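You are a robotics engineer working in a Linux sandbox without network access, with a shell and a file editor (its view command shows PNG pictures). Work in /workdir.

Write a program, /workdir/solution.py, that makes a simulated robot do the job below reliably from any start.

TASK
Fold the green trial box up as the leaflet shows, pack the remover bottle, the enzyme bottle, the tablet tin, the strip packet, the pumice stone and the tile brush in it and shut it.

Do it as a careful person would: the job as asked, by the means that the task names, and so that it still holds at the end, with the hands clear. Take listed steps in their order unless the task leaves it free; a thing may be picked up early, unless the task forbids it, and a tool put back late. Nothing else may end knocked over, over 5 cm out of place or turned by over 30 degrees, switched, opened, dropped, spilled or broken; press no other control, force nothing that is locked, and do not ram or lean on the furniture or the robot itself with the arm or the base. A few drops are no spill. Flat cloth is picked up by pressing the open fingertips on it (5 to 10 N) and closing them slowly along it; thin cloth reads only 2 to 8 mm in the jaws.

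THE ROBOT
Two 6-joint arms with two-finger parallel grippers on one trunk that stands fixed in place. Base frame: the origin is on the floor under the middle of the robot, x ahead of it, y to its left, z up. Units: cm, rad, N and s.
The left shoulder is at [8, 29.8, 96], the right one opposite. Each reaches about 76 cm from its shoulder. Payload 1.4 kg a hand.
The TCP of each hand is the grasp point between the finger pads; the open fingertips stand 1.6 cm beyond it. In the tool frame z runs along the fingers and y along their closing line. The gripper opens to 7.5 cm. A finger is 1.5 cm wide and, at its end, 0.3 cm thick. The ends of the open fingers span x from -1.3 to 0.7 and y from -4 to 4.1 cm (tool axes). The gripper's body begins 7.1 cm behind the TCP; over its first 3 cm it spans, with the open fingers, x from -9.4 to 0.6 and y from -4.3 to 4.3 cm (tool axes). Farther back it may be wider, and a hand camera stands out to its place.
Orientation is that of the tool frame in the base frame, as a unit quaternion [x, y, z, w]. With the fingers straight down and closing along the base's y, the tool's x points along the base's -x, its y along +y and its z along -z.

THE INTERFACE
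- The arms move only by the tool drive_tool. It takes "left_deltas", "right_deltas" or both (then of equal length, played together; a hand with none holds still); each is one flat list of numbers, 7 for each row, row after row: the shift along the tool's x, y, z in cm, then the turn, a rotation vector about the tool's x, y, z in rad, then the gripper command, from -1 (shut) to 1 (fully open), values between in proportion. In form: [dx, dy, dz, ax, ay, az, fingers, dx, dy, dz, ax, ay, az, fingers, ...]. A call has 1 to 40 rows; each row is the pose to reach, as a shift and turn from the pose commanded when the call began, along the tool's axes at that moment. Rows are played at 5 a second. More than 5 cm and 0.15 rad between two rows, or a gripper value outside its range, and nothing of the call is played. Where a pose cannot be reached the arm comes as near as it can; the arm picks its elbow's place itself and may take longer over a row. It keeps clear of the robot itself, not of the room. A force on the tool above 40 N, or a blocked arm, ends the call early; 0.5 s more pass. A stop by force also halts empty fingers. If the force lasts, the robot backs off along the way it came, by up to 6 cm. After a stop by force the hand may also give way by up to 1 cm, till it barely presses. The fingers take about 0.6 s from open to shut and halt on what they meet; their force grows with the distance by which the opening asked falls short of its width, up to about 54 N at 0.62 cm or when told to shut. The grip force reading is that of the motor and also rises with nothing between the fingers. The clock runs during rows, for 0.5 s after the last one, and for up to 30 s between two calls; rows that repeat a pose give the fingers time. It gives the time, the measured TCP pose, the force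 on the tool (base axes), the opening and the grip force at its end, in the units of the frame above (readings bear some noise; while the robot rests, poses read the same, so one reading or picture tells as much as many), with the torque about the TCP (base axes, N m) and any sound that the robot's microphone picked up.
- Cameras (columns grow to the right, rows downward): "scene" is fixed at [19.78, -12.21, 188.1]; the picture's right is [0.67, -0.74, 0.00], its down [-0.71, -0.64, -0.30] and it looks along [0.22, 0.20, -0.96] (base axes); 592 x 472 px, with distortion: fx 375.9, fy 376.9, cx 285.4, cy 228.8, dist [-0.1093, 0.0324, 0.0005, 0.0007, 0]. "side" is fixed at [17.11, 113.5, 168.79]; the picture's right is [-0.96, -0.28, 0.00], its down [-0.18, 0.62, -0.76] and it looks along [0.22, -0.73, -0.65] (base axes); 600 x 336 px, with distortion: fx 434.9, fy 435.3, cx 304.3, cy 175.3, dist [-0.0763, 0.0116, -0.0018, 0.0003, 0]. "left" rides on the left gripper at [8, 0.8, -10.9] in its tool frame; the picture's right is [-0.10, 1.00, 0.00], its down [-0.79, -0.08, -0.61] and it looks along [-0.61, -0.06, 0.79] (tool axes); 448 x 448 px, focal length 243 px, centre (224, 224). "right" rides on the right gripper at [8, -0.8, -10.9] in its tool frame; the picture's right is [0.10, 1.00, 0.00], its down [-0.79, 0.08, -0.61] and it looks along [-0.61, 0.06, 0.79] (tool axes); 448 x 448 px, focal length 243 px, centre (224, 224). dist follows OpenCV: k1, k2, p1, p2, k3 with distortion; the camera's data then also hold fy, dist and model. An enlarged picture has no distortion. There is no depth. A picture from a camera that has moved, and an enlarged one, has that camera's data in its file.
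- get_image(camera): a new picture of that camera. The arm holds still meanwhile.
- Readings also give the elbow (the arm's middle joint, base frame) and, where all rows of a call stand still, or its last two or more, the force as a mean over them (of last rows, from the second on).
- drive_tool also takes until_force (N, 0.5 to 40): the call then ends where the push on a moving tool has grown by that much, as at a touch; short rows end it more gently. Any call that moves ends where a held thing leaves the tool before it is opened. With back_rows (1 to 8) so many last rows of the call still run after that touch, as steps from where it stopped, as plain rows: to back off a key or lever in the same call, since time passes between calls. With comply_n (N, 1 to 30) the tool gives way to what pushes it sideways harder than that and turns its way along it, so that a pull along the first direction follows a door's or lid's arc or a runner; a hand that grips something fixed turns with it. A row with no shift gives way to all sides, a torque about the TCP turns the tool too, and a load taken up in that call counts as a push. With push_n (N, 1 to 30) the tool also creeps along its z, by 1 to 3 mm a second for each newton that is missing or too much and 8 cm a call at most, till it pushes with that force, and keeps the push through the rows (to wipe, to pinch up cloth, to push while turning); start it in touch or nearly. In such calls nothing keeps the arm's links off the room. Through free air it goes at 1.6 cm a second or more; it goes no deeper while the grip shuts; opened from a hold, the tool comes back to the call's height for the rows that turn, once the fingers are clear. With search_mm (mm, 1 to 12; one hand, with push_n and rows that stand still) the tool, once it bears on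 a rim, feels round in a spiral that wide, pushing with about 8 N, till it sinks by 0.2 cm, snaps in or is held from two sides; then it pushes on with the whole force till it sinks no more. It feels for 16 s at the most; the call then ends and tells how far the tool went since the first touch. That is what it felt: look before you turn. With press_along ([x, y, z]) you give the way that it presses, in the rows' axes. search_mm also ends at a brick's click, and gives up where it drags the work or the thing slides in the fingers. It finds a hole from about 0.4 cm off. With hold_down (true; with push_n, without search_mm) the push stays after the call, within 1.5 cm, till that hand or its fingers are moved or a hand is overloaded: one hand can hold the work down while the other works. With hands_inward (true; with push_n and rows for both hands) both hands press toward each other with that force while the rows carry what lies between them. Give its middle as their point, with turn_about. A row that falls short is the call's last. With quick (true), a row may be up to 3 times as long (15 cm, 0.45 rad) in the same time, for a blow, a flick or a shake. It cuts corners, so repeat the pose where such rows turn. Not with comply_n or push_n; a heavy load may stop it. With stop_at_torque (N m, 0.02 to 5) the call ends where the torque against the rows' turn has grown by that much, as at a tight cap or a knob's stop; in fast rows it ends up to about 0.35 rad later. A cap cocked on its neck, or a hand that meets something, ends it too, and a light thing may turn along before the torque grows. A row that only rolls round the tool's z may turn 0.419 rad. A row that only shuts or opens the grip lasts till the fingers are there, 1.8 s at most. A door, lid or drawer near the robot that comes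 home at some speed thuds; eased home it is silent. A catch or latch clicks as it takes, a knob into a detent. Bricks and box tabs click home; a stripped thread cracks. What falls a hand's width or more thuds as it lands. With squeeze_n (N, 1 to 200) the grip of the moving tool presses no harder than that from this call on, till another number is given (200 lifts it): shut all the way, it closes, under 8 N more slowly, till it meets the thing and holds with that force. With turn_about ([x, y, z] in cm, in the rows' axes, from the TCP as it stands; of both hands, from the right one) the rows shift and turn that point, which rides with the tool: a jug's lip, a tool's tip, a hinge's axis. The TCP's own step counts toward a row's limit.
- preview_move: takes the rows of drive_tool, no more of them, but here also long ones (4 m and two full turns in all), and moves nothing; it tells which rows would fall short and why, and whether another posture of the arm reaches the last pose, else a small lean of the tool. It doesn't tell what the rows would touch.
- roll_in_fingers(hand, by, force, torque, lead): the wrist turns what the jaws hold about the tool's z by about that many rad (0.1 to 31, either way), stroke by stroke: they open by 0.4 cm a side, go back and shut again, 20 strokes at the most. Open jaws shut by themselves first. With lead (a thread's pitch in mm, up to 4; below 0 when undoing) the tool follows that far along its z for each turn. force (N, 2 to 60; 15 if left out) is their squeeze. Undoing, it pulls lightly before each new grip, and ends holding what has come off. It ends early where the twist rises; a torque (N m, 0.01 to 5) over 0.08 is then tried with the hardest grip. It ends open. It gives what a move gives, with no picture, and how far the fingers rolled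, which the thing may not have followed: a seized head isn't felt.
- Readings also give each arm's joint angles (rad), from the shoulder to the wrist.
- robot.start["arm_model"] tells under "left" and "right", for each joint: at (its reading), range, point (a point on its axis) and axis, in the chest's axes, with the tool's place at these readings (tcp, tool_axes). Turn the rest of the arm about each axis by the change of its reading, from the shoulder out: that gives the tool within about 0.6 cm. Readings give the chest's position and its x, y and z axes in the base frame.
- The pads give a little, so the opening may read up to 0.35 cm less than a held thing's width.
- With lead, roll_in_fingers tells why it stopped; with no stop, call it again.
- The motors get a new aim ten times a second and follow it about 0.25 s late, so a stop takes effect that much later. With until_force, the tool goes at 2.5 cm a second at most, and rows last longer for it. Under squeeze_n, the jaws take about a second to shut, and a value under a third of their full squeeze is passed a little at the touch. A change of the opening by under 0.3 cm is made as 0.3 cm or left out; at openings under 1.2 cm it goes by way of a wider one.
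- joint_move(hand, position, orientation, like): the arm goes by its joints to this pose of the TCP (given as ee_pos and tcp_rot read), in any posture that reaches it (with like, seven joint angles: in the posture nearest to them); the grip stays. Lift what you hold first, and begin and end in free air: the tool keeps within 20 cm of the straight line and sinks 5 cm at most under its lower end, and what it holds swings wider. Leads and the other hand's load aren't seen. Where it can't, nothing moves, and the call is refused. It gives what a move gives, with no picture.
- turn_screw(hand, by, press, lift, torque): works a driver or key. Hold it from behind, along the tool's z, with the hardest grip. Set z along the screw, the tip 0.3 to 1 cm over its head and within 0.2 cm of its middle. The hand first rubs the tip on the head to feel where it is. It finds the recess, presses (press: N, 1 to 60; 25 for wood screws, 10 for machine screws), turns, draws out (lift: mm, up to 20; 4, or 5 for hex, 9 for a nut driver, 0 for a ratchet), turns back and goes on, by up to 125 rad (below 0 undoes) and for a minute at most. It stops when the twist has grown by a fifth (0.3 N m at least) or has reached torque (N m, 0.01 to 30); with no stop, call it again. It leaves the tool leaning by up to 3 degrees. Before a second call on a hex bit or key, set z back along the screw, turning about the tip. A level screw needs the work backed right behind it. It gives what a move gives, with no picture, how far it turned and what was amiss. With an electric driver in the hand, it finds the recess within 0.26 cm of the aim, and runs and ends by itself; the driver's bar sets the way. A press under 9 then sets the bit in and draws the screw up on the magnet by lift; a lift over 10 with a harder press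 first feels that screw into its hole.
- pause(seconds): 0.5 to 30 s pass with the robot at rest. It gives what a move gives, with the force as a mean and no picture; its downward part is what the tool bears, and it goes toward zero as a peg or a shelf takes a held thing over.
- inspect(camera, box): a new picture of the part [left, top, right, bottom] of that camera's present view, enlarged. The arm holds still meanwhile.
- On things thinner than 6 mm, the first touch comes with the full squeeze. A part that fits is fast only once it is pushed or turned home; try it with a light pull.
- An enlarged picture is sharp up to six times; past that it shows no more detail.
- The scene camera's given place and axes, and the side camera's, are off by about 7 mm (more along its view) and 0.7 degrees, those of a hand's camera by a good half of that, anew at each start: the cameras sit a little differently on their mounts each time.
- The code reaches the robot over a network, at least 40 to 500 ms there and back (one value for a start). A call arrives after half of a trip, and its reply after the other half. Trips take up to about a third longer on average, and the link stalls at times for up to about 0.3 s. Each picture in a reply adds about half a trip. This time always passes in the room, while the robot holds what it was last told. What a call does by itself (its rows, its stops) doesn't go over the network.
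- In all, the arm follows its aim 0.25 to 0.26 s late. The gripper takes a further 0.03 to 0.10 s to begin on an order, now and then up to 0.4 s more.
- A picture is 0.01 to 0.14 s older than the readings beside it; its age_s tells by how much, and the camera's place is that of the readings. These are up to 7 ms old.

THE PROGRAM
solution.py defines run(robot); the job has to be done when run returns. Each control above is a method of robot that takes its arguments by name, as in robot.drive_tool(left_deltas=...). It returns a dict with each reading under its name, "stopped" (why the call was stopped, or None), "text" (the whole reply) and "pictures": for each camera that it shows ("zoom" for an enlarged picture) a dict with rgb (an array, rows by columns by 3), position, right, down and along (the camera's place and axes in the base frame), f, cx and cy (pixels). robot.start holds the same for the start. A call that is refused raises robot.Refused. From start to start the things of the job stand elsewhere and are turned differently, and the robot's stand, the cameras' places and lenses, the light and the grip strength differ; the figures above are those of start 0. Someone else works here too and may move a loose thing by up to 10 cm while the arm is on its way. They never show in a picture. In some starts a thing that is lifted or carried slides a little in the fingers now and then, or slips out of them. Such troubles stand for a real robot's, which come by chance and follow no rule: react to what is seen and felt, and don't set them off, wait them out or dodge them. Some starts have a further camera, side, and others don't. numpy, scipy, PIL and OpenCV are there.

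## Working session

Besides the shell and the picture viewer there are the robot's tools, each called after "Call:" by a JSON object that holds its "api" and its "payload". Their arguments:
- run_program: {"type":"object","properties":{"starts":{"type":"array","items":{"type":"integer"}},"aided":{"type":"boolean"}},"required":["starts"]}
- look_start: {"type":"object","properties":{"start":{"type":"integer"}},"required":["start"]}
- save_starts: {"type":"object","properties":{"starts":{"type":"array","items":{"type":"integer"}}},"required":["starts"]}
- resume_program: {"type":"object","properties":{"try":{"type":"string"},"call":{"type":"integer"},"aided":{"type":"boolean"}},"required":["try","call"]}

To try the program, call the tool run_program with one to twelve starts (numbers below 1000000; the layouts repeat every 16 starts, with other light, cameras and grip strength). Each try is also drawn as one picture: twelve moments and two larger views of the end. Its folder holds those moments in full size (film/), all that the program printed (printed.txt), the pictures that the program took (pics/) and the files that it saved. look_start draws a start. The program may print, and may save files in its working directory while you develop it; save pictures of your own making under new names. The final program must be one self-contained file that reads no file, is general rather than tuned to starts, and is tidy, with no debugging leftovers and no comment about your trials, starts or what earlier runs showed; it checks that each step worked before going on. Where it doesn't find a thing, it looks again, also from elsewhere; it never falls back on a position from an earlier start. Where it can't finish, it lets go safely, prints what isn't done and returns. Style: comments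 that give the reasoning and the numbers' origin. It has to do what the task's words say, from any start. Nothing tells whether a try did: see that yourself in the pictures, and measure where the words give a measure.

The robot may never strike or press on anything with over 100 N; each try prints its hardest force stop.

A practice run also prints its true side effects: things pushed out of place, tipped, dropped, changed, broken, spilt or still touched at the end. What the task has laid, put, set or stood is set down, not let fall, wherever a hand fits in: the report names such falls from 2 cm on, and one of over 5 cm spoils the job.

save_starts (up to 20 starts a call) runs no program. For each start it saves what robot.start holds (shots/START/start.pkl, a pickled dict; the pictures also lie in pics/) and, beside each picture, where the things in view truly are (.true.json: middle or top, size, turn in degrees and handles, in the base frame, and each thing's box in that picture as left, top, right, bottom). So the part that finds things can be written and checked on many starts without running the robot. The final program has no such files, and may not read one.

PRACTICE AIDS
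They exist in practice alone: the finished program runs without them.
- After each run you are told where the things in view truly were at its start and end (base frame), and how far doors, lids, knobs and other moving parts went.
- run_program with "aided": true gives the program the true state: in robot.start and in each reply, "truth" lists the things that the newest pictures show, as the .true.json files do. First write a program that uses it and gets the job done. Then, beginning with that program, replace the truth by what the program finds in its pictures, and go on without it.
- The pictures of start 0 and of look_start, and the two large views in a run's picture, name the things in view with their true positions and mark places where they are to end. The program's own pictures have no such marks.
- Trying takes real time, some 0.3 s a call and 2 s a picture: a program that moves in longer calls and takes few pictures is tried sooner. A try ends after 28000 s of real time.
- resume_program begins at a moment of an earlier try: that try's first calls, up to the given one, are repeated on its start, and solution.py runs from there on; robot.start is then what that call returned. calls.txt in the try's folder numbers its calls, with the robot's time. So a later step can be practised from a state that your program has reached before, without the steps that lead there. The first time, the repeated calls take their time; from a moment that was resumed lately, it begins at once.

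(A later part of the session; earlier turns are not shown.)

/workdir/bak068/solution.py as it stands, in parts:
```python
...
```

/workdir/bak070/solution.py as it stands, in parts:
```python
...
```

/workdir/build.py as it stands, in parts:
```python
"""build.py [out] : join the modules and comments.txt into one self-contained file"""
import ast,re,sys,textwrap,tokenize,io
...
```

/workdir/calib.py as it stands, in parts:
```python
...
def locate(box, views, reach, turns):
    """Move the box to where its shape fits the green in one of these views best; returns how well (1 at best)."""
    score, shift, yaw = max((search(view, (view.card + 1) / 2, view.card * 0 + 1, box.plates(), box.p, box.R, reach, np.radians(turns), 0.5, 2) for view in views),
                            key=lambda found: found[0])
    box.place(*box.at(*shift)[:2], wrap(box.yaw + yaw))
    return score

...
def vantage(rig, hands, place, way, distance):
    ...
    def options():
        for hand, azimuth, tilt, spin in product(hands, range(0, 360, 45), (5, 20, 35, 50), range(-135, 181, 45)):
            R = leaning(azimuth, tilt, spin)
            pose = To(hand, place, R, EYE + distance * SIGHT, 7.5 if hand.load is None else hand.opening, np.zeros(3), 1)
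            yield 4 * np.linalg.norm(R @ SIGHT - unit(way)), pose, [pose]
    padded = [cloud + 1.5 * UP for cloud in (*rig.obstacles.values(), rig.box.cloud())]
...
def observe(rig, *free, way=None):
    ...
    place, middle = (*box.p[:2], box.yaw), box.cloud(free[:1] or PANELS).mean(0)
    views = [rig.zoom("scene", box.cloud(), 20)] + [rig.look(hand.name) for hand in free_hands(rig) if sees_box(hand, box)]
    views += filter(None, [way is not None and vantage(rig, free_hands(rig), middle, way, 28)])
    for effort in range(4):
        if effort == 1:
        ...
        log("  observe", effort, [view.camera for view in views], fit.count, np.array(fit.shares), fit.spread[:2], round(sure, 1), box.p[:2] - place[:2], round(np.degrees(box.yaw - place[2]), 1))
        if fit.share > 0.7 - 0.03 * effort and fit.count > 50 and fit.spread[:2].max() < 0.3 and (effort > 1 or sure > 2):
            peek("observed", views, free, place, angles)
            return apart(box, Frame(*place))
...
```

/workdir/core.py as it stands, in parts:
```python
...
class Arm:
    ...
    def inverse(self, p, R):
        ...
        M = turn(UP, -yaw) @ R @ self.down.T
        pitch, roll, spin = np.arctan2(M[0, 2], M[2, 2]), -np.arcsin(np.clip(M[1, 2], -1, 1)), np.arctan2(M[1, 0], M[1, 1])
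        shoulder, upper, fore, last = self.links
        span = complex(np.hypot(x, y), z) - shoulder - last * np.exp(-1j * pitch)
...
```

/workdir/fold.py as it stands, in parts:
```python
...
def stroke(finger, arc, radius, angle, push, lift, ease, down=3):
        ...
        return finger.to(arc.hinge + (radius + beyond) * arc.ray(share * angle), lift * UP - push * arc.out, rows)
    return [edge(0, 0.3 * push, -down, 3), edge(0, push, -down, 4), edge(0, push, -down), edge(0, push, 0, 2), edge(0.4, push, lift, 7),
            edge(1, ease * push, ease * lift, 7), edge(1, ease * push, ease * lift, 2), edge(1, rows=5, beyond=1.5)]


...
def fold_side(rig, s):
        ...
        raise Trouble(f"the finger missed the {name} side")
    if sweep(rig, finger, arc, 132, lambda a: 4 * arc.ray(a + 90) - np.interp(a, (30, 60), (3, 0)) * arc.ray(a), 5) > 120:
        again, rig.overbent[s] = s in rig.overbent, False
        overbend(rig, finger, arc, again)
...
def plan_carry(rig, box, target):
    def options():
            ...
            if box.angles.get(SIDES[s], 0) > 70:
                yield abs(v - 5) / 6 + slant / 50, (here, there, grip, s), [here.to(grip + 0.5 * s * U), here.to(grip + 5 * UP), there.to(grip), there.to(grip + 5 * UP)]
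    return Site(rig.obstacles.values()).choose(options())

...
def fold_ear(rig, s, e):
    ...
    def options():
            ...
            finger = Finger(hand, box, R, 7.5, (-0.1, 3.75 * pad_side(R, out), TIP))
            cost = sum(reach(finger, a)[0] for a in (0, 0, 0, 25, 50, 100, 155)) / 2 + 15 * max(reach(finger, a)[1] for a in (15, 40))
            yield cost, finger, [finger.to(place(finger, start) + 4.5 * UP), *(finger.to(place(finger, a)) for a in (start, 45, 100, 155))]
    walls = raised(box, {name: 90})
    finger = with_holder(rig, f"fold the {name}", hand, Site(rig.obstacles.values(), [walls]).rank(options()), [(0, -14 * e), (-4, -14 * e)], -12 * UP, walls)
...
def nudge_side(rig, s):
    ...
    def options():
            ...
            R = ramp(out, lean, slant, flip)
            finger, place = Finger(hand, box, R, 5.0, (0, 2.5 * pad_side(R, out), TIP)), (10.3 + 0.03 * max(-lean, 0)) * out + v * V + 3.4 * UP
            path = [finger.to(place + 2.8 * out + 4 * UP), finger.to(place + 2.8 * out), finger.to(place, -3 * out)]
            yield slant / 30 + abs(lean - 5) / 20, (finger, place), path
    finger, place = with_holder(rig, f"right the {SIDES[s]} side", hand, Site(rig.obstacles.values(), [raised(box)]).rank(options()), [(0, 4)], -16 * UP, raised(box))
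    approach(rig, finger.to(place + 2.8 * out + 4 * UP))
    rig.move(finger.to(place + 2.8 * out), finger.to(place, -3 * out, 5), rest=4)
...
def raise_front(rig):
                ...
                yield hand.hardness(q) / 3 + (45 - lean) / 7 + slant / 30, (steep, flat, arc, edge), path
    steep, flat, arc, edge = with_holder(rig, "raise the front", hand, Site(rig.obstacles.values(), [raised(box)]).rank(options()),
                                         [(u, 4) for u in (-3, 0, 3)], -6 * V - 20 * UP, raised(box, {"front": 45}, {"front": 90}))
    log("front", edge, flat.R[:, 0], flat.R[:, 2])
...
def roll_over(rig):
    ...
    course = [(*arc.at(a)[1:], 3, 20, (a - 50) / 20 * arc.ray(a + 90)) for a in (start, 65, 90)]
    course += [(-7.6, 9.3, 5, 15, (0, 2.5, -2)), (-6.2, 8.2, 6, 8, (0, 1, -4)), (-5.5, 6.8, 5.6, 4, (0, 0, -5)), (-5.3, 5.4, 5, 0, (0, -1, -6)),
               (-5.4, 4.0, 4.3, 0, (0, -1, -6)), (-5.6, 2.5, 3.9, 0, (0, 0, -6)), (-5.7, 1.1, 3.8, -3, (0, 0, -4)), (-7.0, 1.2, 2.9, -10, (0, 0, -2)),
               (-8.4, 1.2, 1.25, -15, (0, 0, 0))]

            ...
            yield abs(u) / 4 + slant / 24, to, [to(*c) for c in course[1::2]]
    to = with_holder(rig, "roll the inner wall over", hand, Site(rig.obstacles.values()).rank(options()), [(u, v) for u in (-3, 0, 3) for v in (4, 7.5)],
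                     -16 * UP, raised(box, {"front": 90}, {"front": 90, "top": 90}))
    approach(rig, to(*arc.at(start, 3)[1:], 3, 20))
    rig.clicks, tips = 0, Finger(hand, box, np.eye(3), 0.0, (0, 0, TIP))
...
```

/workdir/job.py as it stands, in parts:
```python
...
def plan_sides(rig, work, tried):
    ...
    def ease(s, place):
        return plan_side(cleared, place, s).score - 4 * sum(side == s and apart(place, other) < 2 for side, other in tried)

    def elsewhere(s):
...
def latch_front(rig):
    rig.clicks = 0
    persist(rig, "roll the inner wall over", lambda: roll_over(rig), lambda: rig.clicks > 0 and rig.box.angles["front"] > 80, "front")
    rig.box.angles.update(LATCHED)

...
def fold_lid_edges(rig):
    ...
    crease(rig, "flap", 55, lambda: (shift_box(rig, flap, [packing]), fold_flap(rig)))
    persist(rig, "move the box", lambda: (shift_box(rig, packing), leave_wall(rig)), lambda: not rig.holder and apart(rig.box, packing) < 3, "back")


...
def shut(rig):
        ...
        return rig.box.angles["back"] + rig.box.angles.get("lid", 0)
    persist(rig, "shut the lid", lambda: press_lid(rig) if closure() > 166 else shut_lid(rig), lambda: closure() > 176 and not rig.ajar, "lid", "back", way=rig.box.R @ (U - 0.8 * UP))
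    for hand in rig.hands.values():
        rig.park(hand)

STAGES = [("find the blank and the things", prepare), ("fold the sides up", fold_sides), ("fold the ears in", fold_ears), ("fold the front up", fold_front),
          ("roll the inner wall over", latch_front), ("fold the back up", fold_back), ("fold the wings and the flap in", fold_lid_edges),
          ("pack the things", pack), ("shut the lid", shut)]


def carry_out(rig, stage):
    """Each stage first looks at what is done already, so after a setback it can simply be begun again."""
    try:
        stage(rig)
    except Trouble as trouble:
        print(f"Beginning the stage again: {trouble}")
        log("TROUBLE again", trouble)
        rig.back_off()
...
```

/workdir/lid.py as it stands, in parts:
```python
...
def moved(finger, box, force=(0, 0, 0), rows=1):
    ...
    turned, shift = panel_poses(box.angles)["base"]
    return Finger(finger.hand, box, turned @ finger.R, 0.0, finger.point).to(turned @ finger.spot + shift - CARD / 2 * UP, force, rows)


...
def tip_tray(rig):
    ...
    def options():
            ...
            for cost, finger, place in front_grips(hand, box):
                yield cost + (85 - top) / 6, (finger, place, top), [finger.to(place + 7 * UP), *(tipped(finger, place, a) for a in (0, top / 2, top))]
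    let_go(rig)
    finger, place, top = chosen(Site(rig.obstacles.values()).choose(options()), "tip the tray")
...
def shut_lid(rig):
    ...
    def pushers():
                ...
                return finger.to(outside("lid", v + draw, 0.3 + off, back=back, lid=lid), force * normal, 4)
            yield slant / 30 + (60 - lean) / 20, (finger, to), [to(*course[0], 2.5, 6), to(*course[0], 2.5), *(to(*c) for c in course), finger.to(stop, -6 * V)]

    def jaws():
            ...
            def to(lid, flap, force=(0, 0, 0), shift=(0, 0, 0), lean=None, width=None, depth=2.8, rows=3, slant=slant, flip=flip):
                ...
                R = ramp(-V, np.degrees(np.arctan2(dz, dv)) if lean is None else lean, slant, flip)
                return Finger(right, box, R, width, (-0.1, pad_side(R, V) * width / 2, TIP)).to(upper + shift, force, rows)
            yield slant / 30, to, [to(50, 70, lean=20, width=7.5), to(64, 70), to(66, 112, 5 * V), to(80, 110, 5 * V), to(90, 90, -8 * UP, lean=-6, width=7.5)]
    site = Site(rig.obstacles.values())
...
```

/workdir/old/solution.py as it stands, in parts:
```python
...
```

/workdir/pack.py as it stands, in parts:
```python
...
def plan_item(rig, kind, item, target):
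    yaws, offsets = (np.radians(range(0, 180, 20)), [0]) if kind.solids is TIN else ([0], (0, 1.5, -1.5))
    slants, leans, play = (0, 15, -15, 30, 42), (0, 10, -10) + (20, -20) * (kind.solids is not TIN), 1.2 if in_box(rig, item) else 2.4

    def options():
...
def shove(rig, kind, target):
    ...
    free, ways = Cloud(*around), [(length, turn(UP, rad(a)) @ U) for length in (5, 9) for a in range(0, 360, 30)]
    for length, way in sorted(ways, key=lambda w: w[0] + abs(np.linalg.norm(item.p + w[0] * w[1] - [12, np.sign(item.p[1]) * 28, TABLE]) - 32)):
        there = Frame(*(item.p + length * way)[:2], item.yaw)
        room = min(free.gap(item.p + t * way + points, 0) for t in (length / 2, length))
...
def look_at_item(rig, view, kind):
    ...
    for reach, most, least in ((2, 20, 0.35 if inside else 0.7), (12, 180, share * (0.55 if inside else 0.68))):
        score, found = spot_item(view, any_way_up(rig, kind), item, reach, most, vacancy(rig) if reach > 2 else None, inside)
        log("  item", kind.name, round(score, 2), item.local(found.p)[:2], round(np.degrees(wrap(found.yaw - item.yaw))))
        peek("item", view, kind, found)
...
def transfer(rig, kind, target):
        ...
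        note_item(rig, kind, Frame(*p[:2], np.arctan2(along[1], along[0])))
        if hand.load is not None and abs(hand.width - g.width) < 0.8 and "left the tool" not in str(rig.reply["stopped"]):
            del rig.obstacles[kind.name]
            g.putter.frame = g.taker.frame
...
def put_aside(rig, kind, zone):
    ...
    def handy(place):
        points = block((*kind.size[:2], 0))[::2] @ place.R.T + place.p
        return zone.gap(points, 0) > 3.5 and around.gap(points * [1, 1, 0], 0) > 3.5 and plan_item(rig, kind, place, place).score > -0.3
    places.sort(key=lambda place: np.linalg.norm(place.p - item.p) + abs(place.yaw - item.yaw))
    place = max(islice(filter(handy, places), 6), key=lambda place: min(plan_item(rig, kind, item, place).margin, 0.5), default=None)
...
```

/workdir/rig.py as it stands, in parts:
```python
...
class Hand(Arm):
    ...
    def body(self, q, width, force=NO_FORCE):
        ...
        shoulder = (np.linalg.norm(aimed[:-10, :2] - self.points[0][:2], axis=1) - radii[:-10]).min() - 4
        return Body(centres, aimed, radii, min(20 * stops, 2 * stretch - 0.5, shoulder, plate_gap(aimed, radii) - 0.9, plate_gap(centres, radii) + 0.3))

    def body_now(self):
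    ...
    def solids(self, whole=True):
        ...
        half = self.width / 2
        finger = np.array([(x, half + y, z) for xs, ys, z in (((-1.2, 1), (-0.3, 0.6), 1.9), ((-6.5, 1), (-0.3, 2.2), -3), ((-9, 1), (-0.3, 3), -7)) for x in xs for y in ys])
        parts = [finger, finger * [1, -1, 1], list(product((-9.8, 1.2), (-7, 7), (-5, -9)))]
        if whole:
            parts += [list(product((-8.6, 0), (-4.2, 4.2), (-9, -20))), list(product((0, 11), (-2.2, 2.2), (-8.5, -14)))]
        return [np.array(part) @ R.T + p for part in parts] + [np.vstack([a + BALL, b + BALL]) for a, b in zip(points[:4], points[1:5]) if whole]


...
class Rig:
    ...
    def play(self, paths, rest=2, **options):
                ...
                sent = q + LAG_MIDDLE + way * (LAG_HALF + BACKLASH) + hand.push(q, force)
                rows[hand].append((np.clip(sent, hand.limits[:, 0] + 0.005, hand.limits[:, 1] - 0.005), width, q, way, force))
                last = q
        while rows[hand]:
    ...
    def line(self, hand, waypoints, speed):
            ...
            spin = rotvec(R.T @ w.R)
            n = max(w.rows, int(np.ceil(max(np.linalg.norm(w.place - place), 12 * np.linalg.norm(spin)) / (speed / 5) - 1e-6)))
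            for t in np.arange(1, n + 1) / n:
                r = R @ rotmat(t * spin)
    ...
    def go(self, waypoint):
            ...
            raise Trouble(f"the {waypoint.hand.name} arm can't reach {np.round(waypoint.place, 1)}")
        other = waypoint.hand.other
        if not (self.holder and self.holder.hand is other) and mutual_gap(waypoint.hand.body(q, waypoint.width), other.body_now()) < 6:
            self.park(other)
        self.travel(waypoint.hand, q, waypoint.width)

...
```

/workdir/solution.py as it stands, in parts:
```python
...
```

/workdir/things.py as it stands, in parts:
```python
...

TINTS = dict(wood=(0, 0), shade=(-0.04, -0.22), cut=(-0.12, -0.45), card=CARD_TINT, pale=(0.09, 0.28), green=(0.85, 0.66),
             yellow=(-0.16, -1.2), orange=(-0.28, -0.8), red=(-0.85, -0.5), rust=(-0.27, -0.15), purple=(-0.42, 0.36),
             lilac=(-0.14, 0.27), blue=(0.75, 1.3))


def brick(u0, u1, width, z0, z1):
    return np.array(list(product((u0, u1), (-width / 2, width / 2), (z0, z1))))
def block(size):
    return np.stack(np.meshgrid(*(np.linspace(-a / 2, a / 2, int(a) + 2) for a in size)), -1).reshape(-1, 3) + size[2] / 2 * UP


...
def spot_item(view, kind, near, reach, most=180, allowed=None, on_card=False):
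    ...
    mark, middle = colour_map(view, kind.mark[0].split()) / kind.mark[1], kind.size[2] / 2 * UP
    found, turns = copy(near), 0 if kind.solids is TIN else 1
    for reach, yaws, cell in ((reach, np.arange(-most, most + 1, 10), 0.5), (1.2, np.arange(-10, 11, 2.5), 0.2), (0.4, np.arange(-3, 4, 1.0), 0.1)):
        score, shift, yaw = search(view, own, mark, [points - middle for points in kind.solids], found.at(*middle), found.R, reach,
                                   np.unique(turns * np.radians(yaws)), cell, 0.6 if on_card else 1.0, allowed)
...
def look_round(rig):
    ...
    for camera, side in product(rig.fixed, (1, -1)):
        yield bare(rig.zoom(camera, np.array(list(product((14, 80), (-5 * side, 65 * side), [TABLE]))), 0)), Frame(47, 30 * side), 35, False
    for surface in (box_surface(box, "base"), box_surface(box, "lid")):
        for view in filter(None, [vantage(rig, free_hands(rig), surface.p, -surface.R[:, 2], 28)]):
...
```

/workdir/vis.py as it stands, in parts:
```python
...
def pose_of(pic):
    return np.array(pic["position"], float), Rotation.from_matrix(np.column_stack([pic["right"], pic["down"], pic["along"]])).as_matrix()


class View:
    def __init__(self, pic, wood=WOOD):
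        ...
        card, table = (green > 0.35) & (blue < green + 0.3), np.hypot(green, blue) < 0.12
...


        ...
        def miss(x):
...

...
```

```bash
cd /workdir && python - <<'EOF'
from ed import *
sub('core.py',("""        pitch, roll, spin = np.arctan2(M[0, 2], M[2, 2]), -np.arcsin(np.clip(M[1, 2], -1, 1)), np.arctan2(M[1, 0], M[1, 1])
""","""        pitch, spin = np.arctan2(M[0, 2], M[2, 2]), np.arctan2(M[1, 0], M[1, 1])
        roll = -np.arcsin(np.clip(M[1, 2], -1, 1))
"""))
sub('vis.py',
("""    return np.array(pic["position"], float), Rotation.from_matrix(np.column_stack([pic["right"], pic["down"], pic["along"]])).as_matrix()
""","""    axes = np.column_stack([pic["right"], pic["down"], pic["along"]])
    return np.array(pic["position"], float), Rotation.from_matrix(axes).as_matrix()
"""),
("""card.sum() > 2000 else 0, 0.72""","""card.sum() > 2000 else 0,
                   0.72"""),
("""zip(plates, poses.values()) if view.distant and""","""zip(plates, poses.values())
              if view.distant and"""),
("""    return sample(image, line.px[:, None] + np.asarray(offsets)[None, :, None] * (line.scale[:, None] * line.normal)[:, None])
""","""    per_cm = line.scale[:, None] * line.normal
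    return sample(image, line.px[:, None] + np.asarray(offsets)[None, :, None] * per_cm[:, None])
"""),
("""    step = (inside > 0.55) * (outside < -0.55) * (inside - outside + (2 * sums[:, k] - sums[:, k - 4] - sums[:, k + 4]) / 4)
""","""    sharpness = (2 * sums[:, k] - sums[:, k - 4] - sums[:, k + 4]) / 4
    step = (inside > 0.55) * (outside < -0.55) * (inside - outside + sharpness)
"""),
("""            return np.concatenate([((view.lens(folded(poses, line.flat, line.panel) @ R.T + t) - goal) * line.normal).sum(1) / line.scale
                                   for (view, line, goal), (R, t, poses) in zip(marks, state(x))])
""","""            parts = []
            for (view, line, goal), (R, t, poses) in zip(marks, state(x)):
                px = view.lens(folded(poses, line.flat, line.panel) @ R.T + t)
                parts.append(((px - goal) * line.normal).sum(1) / line.scale)
            return np.concatenate(parts)
"""),
("""        score = (inner[..., 0] / seen - 1 + (outer[..., 2] - outer[..., 0]) / seen_round) * np.minimum(inner[..., 1] / seen, 1) * allowed
""","""        contrast = inner[..., 0] / seen - 1 + (outer[..., 2] - outer[..., 0]) / seen_round
        score = contrast * np.minimum(inner[..., 1] / seen, 1) * allowed
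"""))
sub('rig.py',
("""        return Body(centres, aimed, radii, min(20 * stops, 2 * stretch - 0.5, shoulder, plate_gap(aimed, radii) - 0.9, plate_gap(centres, radii) + 0.3))
""","""        plate = min(plate_gap(aimed, radii) - 0.9, plate_gap(centres, radii) + 0.3)
        return Body(centres, aimed, radii, min(20 * stops, 2 * stretch - 0.5, shoulder, plate))
"""),
("""        finger = np.array([(x, half + y, z) for xs, ys, z in (((-1.2, 1), (-0.3, 0.6), 1.9), ((-6.5, 1), (-0.3, 2.2), -3), ((-9, 1), (-0.3, 3), -7)) for x in xs for y in ys])
""","""        sections = ((-1.2, 1), (-0.3, 0.6), 1.9), ((-6.5, 1), (-0.3, 2.2), -3), ((-9, 1), (-0.3, 3), -7)
        finger = np.array([(x, half + y, z) for xs, ys, z in sections for x in xs for y in ys])
"""),
("""        return [np.array(part) @ R.T + p for part in parts] + [np.vstack([a + BALL, b + BALL]) for a, b in zip(points[:4], points[1:5]) if whole]
""","""        links = [np.vstack([a + BALL, b + BALL]) for a, b in zip(points[:4], points[1:5]) if whole]
        return [np.array(part) @ R.T + p for part in parts] + links
"""),
("""                rows[hand].append((np.clip(sent, hand.limits[:, 0] + 0.005, hand.limits[:, 1] - 0.005), width, q, way, force))
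""","""                sent = np.clip(sent, hand.limits[:, 0] + 0.005, hand.limits[:, 1] - 0.005)
                rows[hand].append((sent, width, q, way, force))
"""),
("""            n = max(w.rows, int(np.ceil(max(np.linalg.norm(w.place - place), 12 * np.linalg.norm(spin)) / (speed / 5) - 1e-6)))
""","""            length = max(np.linalg.norm(w.place - place), 12 * np.linalg.norm(spin))
            n = max(w.rows, int(np.ceil(length / (speed / 5) - 1e-6)))
"""),
("""        other = waypoint.hand.other
        if not (self.holder and self.holder.hand is other) and mutual_gap(waypoint.hand.body(q, waypoint.width), other.body_now()) < 6:
""","""        other = waypoint.hand.other
        holds = self.holder and self.holder.hand is other
        if not holds and mutual_gap(waypoint.hand.body(q, waypoint.width), other.body_now()) < 6:
"""))
sub('calib.py',
("""    score, shift, yaw = max((search(view, (view.card + 1) / 2, view.card * 0 + 1, box.plates(), box.p, box.R, reach, np.radians(turns), 0.5, 2) for view in views),
                            key=lambda found: found[0])
""","""    finds = (search(view, (view.card + 1) / 2, view.card * 0 + 1, box.plates(), box.p, box.R, reach, rad(turns), 0.5, 2) for view in views)
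    score, shift, yaw = max(finds, key=lambda found: found[0])
"""),
("""            R = leaning(azimuth, tilt, spin)
            pose = To(hand, place, R, EYE + distance * SIGHT, 7.5 if hand.load is None else hand.opening, np.zeros(3), 1)
""","""            R, width = leaning(azimuth, tilt, spin), 7.5 if hand.load is None else hand.opening
            pose = To(hand, place, R, EYE + distance * SIGHT, width, np.zeros(3), 1)
"""),
("""    views = [rig.zoom("scene", box.cloud(), 20)] + [rig.look(hand.name) for hand in free_hands(rig) if sees_box(hand, box)]
""","""    views = [rig.zoom("scene", box.cloud(), 20)]
    views += [rig.look(hand.name) for hand in free_hands(rig) if sees_box(hand, box)]
"""),
("""        if fit.share > 0.7 - 0.03 * effort and fit.count > 50 and fit.spread[:2].max() < 0.3 and (effort > 1 or sure > 2):
""","""        matches = fit.share > 0.7 - 0.03 * effort and fit.count > 50
        if matches and fit.spread[:2].max() < 0.3 and (effort > 1 or sure > 2):
"""))
between('things.py','TINTS = dict','def brick','''TINTS = dict(wood=(0, 0), shade=(-0.04, -0.22), cut=(-0.12, -0.45), card=CARD_TINT, pale=(0.09, 0.28),
             green=(0.85, 0.66), yellow=(-0.16, -1.2), orange=(-0.28, -0.8), red=(-0.85, -0.5), rust=(-0.27, -0.15),
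             purple=(-0.42, 0.36), lilac=(-0.14, 0.27), blue=(0.75, 1.3))


''')
sub('things.py',
("""    return np.stack(np.meshgrid(*(np.linspace(-a / 2, a / 2, int(a) + 2) for a in size)), -1).reshape(-1, 3) + size[2] / 2 * UP
""","""    grid = np.meshgrid(*(np.linspace(-a / 2, a / 2, int(a) + 2) for a in size))
    return np.stack(grid, -1).reshape(-1, 3) + size[2] / 2 * UP
"""),
("""    found, turns = copy(near), 0 if kind.solids is TIN else 1
""","""    solids, found, turns = [points - middle for points in kind.solids], copy(near), 0 if kind.solids is TIN else 1
"""),
("""search(view, own, mark, [points - middle for points in kind.solids], found""","""search(view, own, mark, solids, found"""),
("""        yield bare(rig.zoom(camera, np.array(list(product((14, 80), (-5 * side, 65 * side), [TABLE]))), 0)), Frame(47, 30 * side), 35, False
""","""        corners = np.array(list(product((14, 80), (-5 * side, 65 * side), [TABLE])))
        yield bare(rig.zoom(camera, corners, 0)), Frame(47, 30 * side), 35, False
"""))
sub('fold.py',
("""edge(0, push, 0, 2), edge(0.4, push, lift, 7),
            edge(1, ease * push, ease * lift, 7), edge(1, ease * push, ease * lift, 2), edge(1, rows=5, beyond=1.5)]""",
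"""edge(0, push, 0, 2),
            edge(0.4, push, lift, 7), edge(1, ease * push, ease * lift, 7), edge(1, ease * push, ease * lift, 2),
            edge(1, rows=5, beyond=1.5)]"""),
("""    if sweep(rig, finger, arc, 132, lambda a: 4 * arc.ray(a + 90) - np.interp(a, (30, 60), (3, 0)) * arc.ray(a), 5) > 120:
""","""    reached = sweep(rig, finger, arc, 132, lambda a: 4 * arc.ray(a + 90) - np.interp(a, (30, 60), (3, 0)) * arc.ray(a), 5)
    if reached > 120:
"""),
("""                yield abs(v - 5) / 6 + slant / 50, (here, there, grip, s), [here.to(grip + 0.5 * s * U), here.to(grip + 5 * UP), there.to(grip), there.to(grip + 5 * UP)]
""","""                path = [here.to(grip + 0.5 * s * U), here.to(grip + 5 * UP), there.to(grip), there.to(grip + 5 * UP)]
                yield abs(v - 5) / 6 + slant / 50, (here, there, grip, s), path
"""),
("""            cost = sum(reach(finger, a)[0] for a in (0, 0, 0, 25, 50, 100, 155)) / 2 + 15 * max(reach(finger, a)[1] for a in (15, 40))
""","""            cost = sum(reach(finger, a)[0] for a in (0, 0, 0, 25, 50, 100, 155)) / 2
            cost += 15 * max(reach(finger, a)[1] for a in (15, 40))
"""),
("""            finger, place = Finger(hand, box, R, 5.0, (0, 2.5 * pad_side(R, out), TIP)), (10.3 + 0.03 * max(-lean, 0)) * out + v * V + 3.4 * UP
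""","""            finger = Finger(hand, box, R, 5.0, (0, 2.5 * pad_side(R, out), TIP))
            place = (10.3 + 0.03 * max(-lean, 0)) * out + v * V + 3.4 * UP
"""),
("""    finger, place = with_holder(rig, f"right the {SIDES[s]} side", hand, Site(rig.obstacles.values(), [raised(box)]).rank(options()), [(0, 4)], -16 * UP, raised(box))
""","""    workers = Site(rig.obstacles.values(), [raised(box)]).rank(options())
    finger, place = with_holder(rig, f"right the {SIDES[s]} side", hand, workers, [(0, 4)], -16 * UP, raised(box))
"""),
("""    steep, flat, arc, edge = with_holder(rig, "raise the front", hand, Site(rig.obstacles.values(), [raised(box)]).rank(options()),
                                         [(u, 4) for u in (-3, 0, 3)], -6 * V""","""    workers, spots = Site(rig.obstacles.values(), [raised(box)]).rank(options()), [(u, 4) for u in (-3, 0, 3)]
    steep, flat, arc, edge = with_holder(rig, "raise the front", hand, workers, spots, -6 * V"""),
("""(0, 0, -5)), (-5.3, 5.4, 5, 0, (0, -1, -6)),
               (-5.4, 4.0, 4.3, 0, (0, -1, -6)), (-5.6, 2.5, 3.9, 0, (0, 0, -6)), (-5.7, 1.1, 3.8, -3, (0, 0, -4)), (-7.0, 1.2, 2.9, -10, (0, 0, -2)),
               (-8.4""","""(0, 0, -5)),
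               (-5.3, 5.4, 5, 0, (0, -1, -6)), (-5.4, 4.0, 4.3, 0, (0, -1, -6)), (-5.6, 2.5, 3.9, 0, (0, 0, -6)),
               (-5.7, 1.1, 3.8, -3, (0, 0, -4)), (-7.0, 1.2, 2.9, -10, (0, 0, -2)), (-8.4"""),
("""    to = with_holder(rig, "roll the inner wall over", hand, Site(rig.obstacles.values()).rank(options()), [(u, v) for u in (-3, 0, 3) for v in (4, 7.5)],
                     -16 * UP, raised(box, {"front": 90}, {"front": 90, "top": 90}))
""","""    workers, spots = Site(rig.obstacles.values()).rank(options()), list(product((-3, 0, 3), (4, 7.5)))
    walls = raised(box, {"front": 90}, {"front": 90, "top": 90})
    to = with_holder(rig, "roll the inner wall over", hand, workers, spots, -16 * UP, walls)
"""))
sub('lid.py',
("""    return Finger(finger.hand, box, turned @ finger.R, 0.0, finger.point).to(turned @ finger.spot + shift - CARD / 2 * UP, force, rows)
""","""    there = Finger(finger.hand, box, turned @ finger.R, 0.0, finger.point)
    return there.to(turned @ finger.spot + shift - CARD / 2 * UP, force, rows)
"""),
("""                yield cost + (85 - top) / 6, (finger, place, top), [finger.to(place + 7 * UP), *(tipped(finger, place, a) for a in (0, top / 2, top))]
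""","""                path = [finger.to(place + 7 * UP), *(tipped(finger, place, a) for a in (0, top / 2, top))]
                yield cost + (85 - top) / 6, (finger, place, top), path
"""),
("""            yield slant / 30 + (60 - lean) / 20, (finger, to), [to(*course[0], 2.5, 6), to(*course[0], 2.5), *(to(*c) for c in course), finger.to(stop, -6 * V)]
""","""            path = [to(*course[0], 2.5, 6), to(*course[0], 2.5), *(to(*c) for c in course), finger.to(stop, -6 * V)]
            yield slant / 30 + (60 - lean) / 20, (finger, to), path
"""),
("""                return Finger(right, box, R, width, (-0.1, pad_side(R, V) * width / 2, TIP)).to(upper + shift, force, rows)
""","""                finger = Finger(right, box, R, width, (-0.1, pad_side(R, V) * width / 2, TIP))
                return finger.to(upper + shift, force, rows)
"""))
sub('pack.py',
("""    slants, leans, play = (0, 15, -15, 30, 42), (0, 10, -10) + (20, -20) * (kind.solids is not TIN), 1.2 if in_box(rig, item) else 2.4
""","""    slants, leans = (0, 15, -15, 30, 42), (0, 10, -10) + (20, -20) * (kind.solids is not TIN)
    play = 1.2 if in_box(rig, item) else 2.4
"""),
("""    for length, way in sorted(ways, key=lambda w: w[0] + abs(np.linalg.norm(item.p + w[0] * w[1] - [12, np.sign(item.p[1]) * 28, TABLE]) - 32)):
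""","""    shoulder = np.array([12, np.sign(item.p[1]) * 28, TABLE])
    for length, way in sorted(ways, key=lambda w: w[0] + abs(np.linalg.norm(item.p + w[0] * w[1] - shoulder) - 32)):
"""),
("""        score, found = spot_item(view, any_way_up(rig, kind), item, reach, most, vacancy(rig) if reach > 2 else None, inside)
""","""        allowed = vacancy(rig) if reach > 2 else None
        score, found = spot_item(view, any_way_up(rig, kind), item, reach, most, allowed, inside)
"""),
("""        if hand.load is not None and abs(hand.width - g.width) < 0.8 and "left the tool" not in str(rig.reply["stopped"]):
""","""        slipped = abs(hand.width - g.width) >= 0.8 or "left the tool" in str(rig.reply["stopped"])
        if hand.load is not None and not slipped:
"""),
("""        return zone.gap(points, 0) > 3.5 and around.gap(points * [1, 1, 0], 0) > 3.5 and plan_item(rig, kind, place, place).score > -0.3
""","""        vacant = zone.gap(points, 0) > 3.5 and around.gap(points * [1, 1, 0], 0) > 3.5
        return vacant and plan_item(rig, kind, place, place).score > -0.3
"""))
sub('job.py',
("""        return plan_side(cleared, place, s).score - 4 * sum(side == s and apart(place, other) < 2 for side, other in tried)
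""","""        failures = sum(side == s and apart(place, other) < 2 for side, other in tried)
        return plan_side(cleared, place, s).score - 4 * failures
"""),
("""lambda: roll_over(rig), lambda: rig.clicks""","""lambda: roll_over(rig),
            lambda: rig.clicks"""),
("""leave_wall(rig)), lambda: not""","""leave_wall(rig)),
            lambda: not"""),
("""else shut_lid(rig), lambda: closure()""","""else shut_lid(rig),
            lambda: closure()"""))
between('job.py','STAGES = [','def carry_out','''STAGES = [("find the blank and the things", prepare),
          ("fold the sides up", fold_sides),
          ("fold the ears in", fold_ears),
          ("fold the front up", fold_front),
          ("roll the inner wall over", latch_front),
          ("fold the back up", fold_back),
          ("fold the wings and the flap in", fold_lid_edges),
          ("pack the things", pack),
          ("shut the lid", shut)]


''')
sub('comments.txt',('>n = max(w.rows','>length = max(np.linalg.norm(w.place'),('>if fit.share > 0.7 - 0.03','>matches = fit.share > 0.7 - 0.03'),('>slants, leans, play =','>slants, leans ='),
('>for plate in box.plates()','''>shoulder = np.array([12
Short ways come first, and those that end near 32 cm from the shoulder, where a hand reaches straight down with most ease.
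>for plate in box.plates()'''))
EOF
python build.py; (python dry.py 5 > /tmp/d5b.txt 2>&1 &); python dry.py 10 | head -1; python /tmp/vhash.py; sleep 25; head -1 /tmp/d5b.txt; head -qn1 /tmp/d10a.txt /tmp/d5a.txt
```

```text
lines 2690 stuck 0 twice set() unused []
hash b6734e3915fd6e6e1bb1296f2479198e
e3f25da975c6995d10f28286409ade40
hash b6734e3915fd6e6e1bb1296f2479198e
hash a5f32bb031776732d066e777538d8ed0
```

```bash
cd /workdir && sed -n '/^ERROR_PRIOR/,/^TINTS/p' final.py | head -290
```

```text
ERROR_PRIOR = np.r_[[0.04] * 6, 0.008, 0.02, 0.008, 1.5, 0.8, 0.8, [0.4] * 3, [0.006] * 3]
MOUNT_PRIOR = np.r_[[0.6] * 3, [0.009] * 3]
# The hand's camera in the tool frame, and the middle of that part of its view which the fingers leave free.
EYE, SIGHT = np.array([8, 0, -10.9]), unit([-0.27, 0, 0.96])
# The leaflet stands on the table behind the box: 44 cm wide, 31 long and leaning back by 32 degrees.
LEAFLET_WIDTH = 44
# Where a lid can come to rest: shut, on its flap, on its wings, or sprung open.
LID_STATES = [{"back": 90, "lid": 92}, {"back": 90, "lid": 48}, {"back": 65, "lid": 30}, {"back": 44, "lid": 17}]
# The table within the arms' reach, as a grid.
PLAN = np.dstack(np.meshgrid(np.arange(0, 90, 0.5), np.arange(-60, 60, 0.5), [TABLE], indexing="ij"))


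def locate(box, views, reach, turns):
    """Move the box to where its shape fits the green in one of these views best; returns how well (1 at best)."""
    finds = (search(view, (view.card + 1) / 2, view.card * 0 + 1, box.plates(), box.p, box.R, reach, rad(turns), 0.5,
                    2) for view in views)
    score, shift, yaw = max(finds, key=lambda found: found[0])
    box.place(*box.at(*shift)[:2], wrap(box.yaw + yaw))
    return score


def refine(box, views, free, spans):
    """Fit the box's place and the free fold angles; the other folds may have crept by a few degrees."""
    names = [name for name in PANELS if name in free or box.angles.get(name)]

    def state(x):
        p, R, poses = np.r_[x[:2], TABLE], turn(UP, x[2]), panel_poses(dict(zip(names, np.degrees(x[3:]))))
        return [(view.R.T @ R, view.R.T @ (p - view.p), poses) for view in views]
    fit = align(views, state, np.r_[box.p[:2], box.yaw, [rad(box.angles.get(name, 0)) for name in names]],
                np.r_[1, 1, 0.05, [rad(6 if name in free else 2.5) for name in names]], spans)
    box.place(*fit.x[:3])
    box.angles.update({name: angle if name.endswith(" ear") else max(angle, 0)
                       for name, angle in zip(names, np.degrees(fit.x[3:])) if name in free})
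    return fit


def scan(box, views, name, reach):
    """Try a fold at all angles within reach. Each is scored by the green (cm2) that the box then covers and by the
    brown cut edge (cm) under the panel's rim.
    """
    number, expected = list(PANELS).index(name), box.angles.get(name, 0)
    # The angles at which a fold can rest: only ears get bent backward, when their side is overbent.
    angles = np.arange(-51 if name.endswith(" ear") else 0, 82 if name == "flap" else 97, 3.0)
    angles = angles[np.abs(angles - expected) < reach]
    # Where the pictures can't decide, the angle that was expected wins.
    scores = -np.minimum(np.abs(angles - expected) / 20, 1.5)
    for view in views:
        card = cv2.resize(np.nan_to_num(view.card), None, fx=0.5, fy=0.5, interpolation=cv2.INTER_AREA)
        area = (2 * np.linalg.norm(box.cloud([name]).mean(0) - view.p) / view.f[0]) ** 2
        for k, angle in enumerate(angles):
            state = *box.seen_from(view), panel_poses({**box.angles, name: angle})
            line = rim(view, *state)
            line = part_of(line, (line.panel == number) & (folded(state[2], line.flat, line.panel)[:, 2] > 1.5))
            green = across(view.tint[..., 0], line, np.arange(-0.6, 0.9, 0.1))
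            ridge = np.nan_to_num(np.minimum(green[:, :-8], green[:, 8:]) - green[:, 4:-4]).max(1, initial=0)
            scores[k] += area * (card * view.mask(faces(*state), 0.5)).sum() + np.clip(ridge / 0.2 - 0.3, 0, 1).sum()
    box.angles[name] = angles[scores.argmax()]
    return scores.max() - scores[np.abs(angles - box.angles[name]) > 20].max(initial=-np.inf)


def settle(box, views):
    """Fit the box's place, with a search if it isn't about where it was; returns how much of its outline then fits."""
    place = *box.p[:2], box.yaw
    fit = refine(box, views, (), (2, 1.2))
    if fit.share < 0.55 or fit.count < 20:
        box.place(*place)
        # Someone may move a loose thing by up to 10 cm.
        locate(box, [view for view in views if view.camera not in HANDS], 12, range(-36, 37, 3))
        fit = refine(box, views, (), (2, 1.2))
    return fit.share * fit.count / (fit.count + 20)


def make_out(box, views, free):
    """Fit the box to these views. The first free fold may stand anyhow, and how surely it does is returned too; the
    others are near where they were.
    """
    states = [Box(*box.p[:2], box.yaw, {**box.angles, **state})
              for state in ({}, *(LID_STATES if "lid" in free else ()))]
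    best = max(states, key=lambda state: settle(state, views))
    box.place(*best.p[:2], best.yaw)
    box.angles = best.angles
    sure = {name: scan(box, views, name, 180 if name == free[0] else 25) for name in PANELS if name in free}
    return refine(box, views, free, (1.2, 0.7, 0.5)), sure[free[0]] if free else np.inf


def sees_box(hand, box):
    """Whether a fair part of the box lies in the free part of a hand camera's view."""
    eye, axes = hand.camera(hand.links_now())
    C = (box.cloud() - eye) @ axes
    return np.mean((np.abs(C[:, 0]) < 0.9 * C[:, 2]) & (np.abs(C[:, 1] + 0.35 * C[:, 2]) < 0.55 * C[:, 2])) > 0.12


def free_hands(rig):
    return [hand for hand in rig.hands.values() if not (rig.holder and rig.holder.hand is hand)]


def vantage(rig, hands, place, way, distance):
    """Bring a hand's camera to where it sees this place from that distance, looking as nearly as possible along way."""
    def options():
        for hand, azimuth, tilt, spin in product(hands, range(0, 360, 45), (5, 20, 35, 50), range(-135, 181, 45)):
            R, width = leaning(azimuth, tilt, spin), 7.5 if hand.load is None else hand.opening
            pose = To(hand, place, R, EYE + distance * SIGHT, width, np.zeros(3), 1)
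            yield 4 * np.linalg.norm(R @ SIGHT - unit(way)), pose, [pose]
    padded = [cloud + 1.5 * UP for cloud in (*rig.obstacles.values(), rig.box.cloud())]
    pose = Site(padded, other=rig.holder and rig.holder.hand.body_now()).choose(options()).result
    if pose:
        rig.go(pose)
        return rig.look(pose.hand.name)


def observe(rig, *free, way=None):
    """Find where the box is now and how far these folds stand; returns how far it has moved.

    The first look is from the scene camera and the free hands, one of them along way if that is given. While the fit
    stays unclear, the side camera is added, then a hand's view from above, and at last the arms are taken out of the
    way.
    """
    box, angles = rig.box, dict(rig.box.angles)
    place, middle = (*box.p[:2], box.yaw), box.cloud(free[:1] or PANELS).mean(0)
    views = [rig.zoom("scene", box.cloud(), 20)]
    views += [rig.look(hand.name) for hand in free_hands(rig) if sees_box(hand, box)]
    views += filter(None, [way is not None and vantage(rig, free_hands(rig), middle, way, 28)])
    for effort in range(4):
        if effort == 1:
            views += [rig.zoom("side", box.cloud(), 20)] if "side" in rig.fixed else []
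        elif effort == 2:
            views += filter(None, [vantage(rig, free_hands(rig), middle, -UP, 30)])
        elif effort == 3:
            for hand in free_hands(rig):
                rig.park(hand)
            views = [rig.zoom(camera, box.cloud(), 50) for camera in rig.fixed]
        box.place(*place)
        box.angles = dict(angles)
        fit, sure = make_out(box, views, free)
        # Shade and neighbouring things spoil up to a quarter of a true outline; a wrong fit matches far less of it.
        matches = fit.share > 0.7 - 0.03 * effort and fit.count > 50
        if matches and fit.spread[:2].max() < 0.3 and (effort > 1 or sure > 2):
            return apart(box, Frame(*place))
    box.place(*place)
    box.angles = angles
    raise Trouble("the box can't be made out")


def find_room(view, box):
    """A score for the leaflet, the leaflet as a cloud of points, and the x of the table's near edge.

    The leaflet's foot is a strip of paper with wood before and beside it; the edge is where wood and card begin.
    """
    tint = sample(view.tint, view.project(PLAN))
    green, blue = tint[..., 0], tint[..., 1]
    blank = Cloud(box.cloud()).tree.query(PLAN, distance_upper_bound=2)[0] < 1
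    wood = (np.abs(green) < 0.07) & (np.abs(blue + 0.04) < 0.15) | blank & (green > 0.2)
    paper = (blue > 0.15) & (green < 0.22)
    x, y = PLAN[..., 0], PLAN[..., 1]
    plan, feet = (1.0 * paper - wood).astype(np.float32), []
    for yaw in np.radians(range(-20, 21, 2)):
        u, v, _ = np.moveaxis((PLAN[:41, :121] - PLAN[20, 60]) @ turn(UP, yaw), -1, 0)
        strip = (u > 0) & (u < 4)
        sheet, before = strip & (np.abs(v) < LEAFLET_WIDTH / 2), (u > -3) & (u < 0) & (np.abs(v) < 26)
        flanks = strip & (np.abs(np.abs(v) - LEAFLET_WIDTH / 2 - 2.5) < 2)
        pattern = sheet / sheet.sum() - 0.6 * before / before.sum() - 0.4 * flanks / flanks.sum()
        score = cv2.filter2D(plan, -1, pattern.astype(np.float32)) * (x > box.p[0] + 12) * (x < 82) * (np.abs(y) < 30)
        feet.append((score.max(), x.flat[score.argmax()], y.flat[score.argmax()], yaw))
    score, *foot = max(feet)
    foot = Frame(*foot)
    width, length = (a.ravel() for a in np.meshgrid(np.arange(-22, 23.0), np.arange(0, 32.0)))
    leaflet = np.column_stack([length * np.sin(rad(32)), width, length * np.cos(rad(32))]) @ foot.R.T + foot.p
    share = np.cumsum((wood | (green > 0.35)).mean(1))
    rows = np.arange(16, 72)
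    return score, leaflet, x[rows[np.argmax(share[rows + 6] - 2 * share[rows] + share[rows - 6])], 0]


def card_cast(views):
    """The table's colour in a camera, which has a cast of its own, from that of the card."""
    return WOOD + np.median(np.concatenate([view.tint[view.card > 0.9] for view in views]), 0) - CARD_TINT


def find_blank(rig):
    """Find the flat blank, and correct the fixed cameras' places so that they agree on it."""
    box = Box(42, 0, 0)
    if locate(box, [rig.look(camera) for camera in rig.fixed], 24, range(-180, 180, 3)) < 0.5:
        raise Trouble("the blank isn't to be seen")
    views, poses = [rig.zoom(camera, box.cloud(), 15) for camera in rig.fixed], panel_poses({})
    for view in views:
        view.card[view.mask(faces(*box.seen_from(view), poses)) == 0] = np.nan
        if np.sum(view.card > 0.9) > 2000:
            rig.wood[view.camera] = card_cast([view])
    views = [rig.zoom(camera, box.cloud(), 15) for camera in rig.fixed]

    def cameras(x):
        return [(view.p + error[:3], view.R @ rotmat(error[3:])) for view, error in zip(views, x[3:].reshape(-1, 6))]

    def state(x):
        return [(R.T @ turn(UP, x[2]), R.T @ (np.r_[x[:2], TABLE] - p), poses) for p, R in cameras(x)]
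    fit = align(views, state, np.r_[box.p[:2], box.yaw, np.zeros(6 * len(views))],
                np.r_[3, 3, 0.1, np.tile(MOUNT_PRIOR, len(views))], (4, 4, 2.5, 1.5, 0.8, 0.5))
    if fit.share < 0.6:
        raise Trouble("the blank's outline can't be made out")
    for view, (p, R) in zip(views, cameras(fit.x)):
        rig.fixed[view.camera].p, rig.fixed[view.camera].R = p, R
    rig.box = Box(*fit.x[:3])


def survey_poses(rig, hand, count):
    """Postures from which the hand's camera sees the blank, as unlike each other as can be, so that all 18 errors show.
    """
    box, rng, options = rig.box, rig.chance, []
    site = Site([*rig.obstacles.values(), box.cloud()], other=hand.other.body_now())
    for _ in range(3000):
        p = box.at(rng.uniform(-14, 14), rng.uniform(-15, 15) + 6 * hand.side, rng.uniform(9, 18))
        spin = rng.uniform(0, 2 * np.pi)
        R = frame([rng.uniform(-0.4, 0.7), rng.uniform(-0.7, 0.7), -1], [np.cos(spin), np.sin(spin), 0])
        eye, sight = p + R @ EYE, R @ SIGHT
        if sight[2] < -0.5 and np.linalg.norm(eye + sight * (TABLE - eye[2]) / sight[2] - box.at(0, 5, 0)) < 16:
            pose = To(hand, p, R, np.zeros(3), 7.5, np.zeros(3), 1)
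            if site.rate(0, pose, [pose]).margin > 3 and pose.joints()[2] > 0.7:
                options.append(pose.joints())
        if len(options) == 50:
            break
    poses = [min(options, key=lambda q: np.abs(q - [0.6, 0.4, 1.8, 0.8, 1.57, 0]).sum())]
    while len(poses) < count:
        poses.append(max(options, key=lambda q: min(np.linalg.norm((q - c) * [2, 2, 2, 1.5, 2, 0.7]) for c in poses)))
    return poses


def calibrate(hand, shots, box, spans):
    poses = panel_poses(box.angles)

    def state(x):
        hand.set_error(x)
        return [(R.T @ box.R, R.T @ (box.p - p), poses) for p, R in (hand.camera(view.q) for view in shots)]
    fit = align(shots, state, np.zeros(18), ERROR_PRIOR, spans, hand.error)
    hand.set_error(fit.x)
    return fit


def survey(rig, hand):
    """Fit the arm's errors to pictures of the blank that its camera takes from a dozen postures.

    That brings the fingertips to within about 2 mm. The fit is worthless if the blank was moved meanwhile, so that is
    checked.
    """
    for _ in range(3):
        hand.set_error(np.zeros(18))
        rig.wood.pop(hand.name, None)
        poses, shots = survey_poses(rig, hand, 12), []
        while poses:
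            rig.travel(hand, poses.pop(int(np.argmin([np.abs(q - hand.goal).max() for q in poses]))), 7.5)
            shots.append(rig.look(hand.name))
            calibrate(hand, shots, rig.box, (4, 4, 3, 2, 1, 0.6) if len(shots) < 4 else (2.5, 1.2, 0.6))
        fit = calibrate(hand, shots, rig.box, (0.6, 0.4))
        rig.wood[hand.name] = card_cast(shots)
        rig.park(hand)
        if observe(rig) < 0.7 and fit.share > 0.8:
            return
    raise Trouble(f"the {hand.name} arm's camera doesn't agree with the blank")


def get_bearings(rig):
    rig.swing({hand: [np.r_[hand.goal[0], PARK[1:]], PARK] for hand in rig.hands.values()}, 7.5)
    find_blank(rig)
    rooms = [find_room(rig.look(camera), rig.box) for camera in rig.fixed]
    rig.obstacles["leaflet"] = max(rooms, key=lambda room: room[0])[1]
    # The edge is taken 1 cm farther in than it is seen, so that no fingertip is set on its very brink.
    rig.edge = rooms[list(rig.fixed).index("scene")][2] + 1


# ----------------------------------------------------------------------------------------------------------------------
# Finding the things
# ----------------------------------------------------------------------------------------------------------------------

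# The tints of what there is to see, read from pictures: cut is the card's brown edge, pale stands for white and grey,
# and lilac is purple under glare.
TINTS = dict(wood=(0, 0), shade=(-0.04, -0.22), cut=(-0.12, -0.45), card=CARD_TINT, pale=(0.09, 0.28),
```

```bash
cd /workdir && head -1 /tmp/d5b.txt; python - <<'EOF'
import ast,builtins,symtable
t=open('final.py').read(); top=symtable.symtable(t,'f','exec'); G={s.get_name() for s in top.get_symbols() if s.is_assigned() or s.is_imported() or s.is_namespace()}
def walk(st):
    for s in st.get_symbols():
        if s.is_global() and s.is_referenced() and s.get_name() not in G and not hasattr(builtins,s.get_name()): print('undefined',s.get_name(),st.get_name())
    for c in st.get_children(): walk(c)
walk(top)
import final; print('ok')
EOF
grep -n -i "trial\|start [0-9]\|open(\|debug\|log(\|peek" final.py | head; cp final.py solution.py; cp final.py final_071.py
```

```text
ok
233:# Colours are compared as tints: log(green / red) and log(blue / red), less those of the table. That takes out
256:        logs = np.log(self.rgb + 6)
1387:        a, b = (np.median(sample(np.log(view.rgb + 6), view.project(points[None] @ place.R.T + place.p))[0], 0)
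```

```bash
cd /workdir && sleep 20; cat /tmp/d5b.txt | head -3; head -1 /tmp/d5a.txt; pgrep -fa dry.py
```

```text
hash a5f32bb031776732d066e777538d8ed0
5 . . side:-5.1/2.1 . . . . . . side:-3.0/0.9 side:-2.4/0.9 . over:-2.4/0.6 . . . . . . . . packe:-3.4/0.5 . . . . 108s
    plan -1 [(array([44.67,  9.81]), -12), (array([37.39, -0.54]), 3), (array([38.39, -0.54]), 3)]
hash a5f32bb031776732d066e777538d8ed0
```

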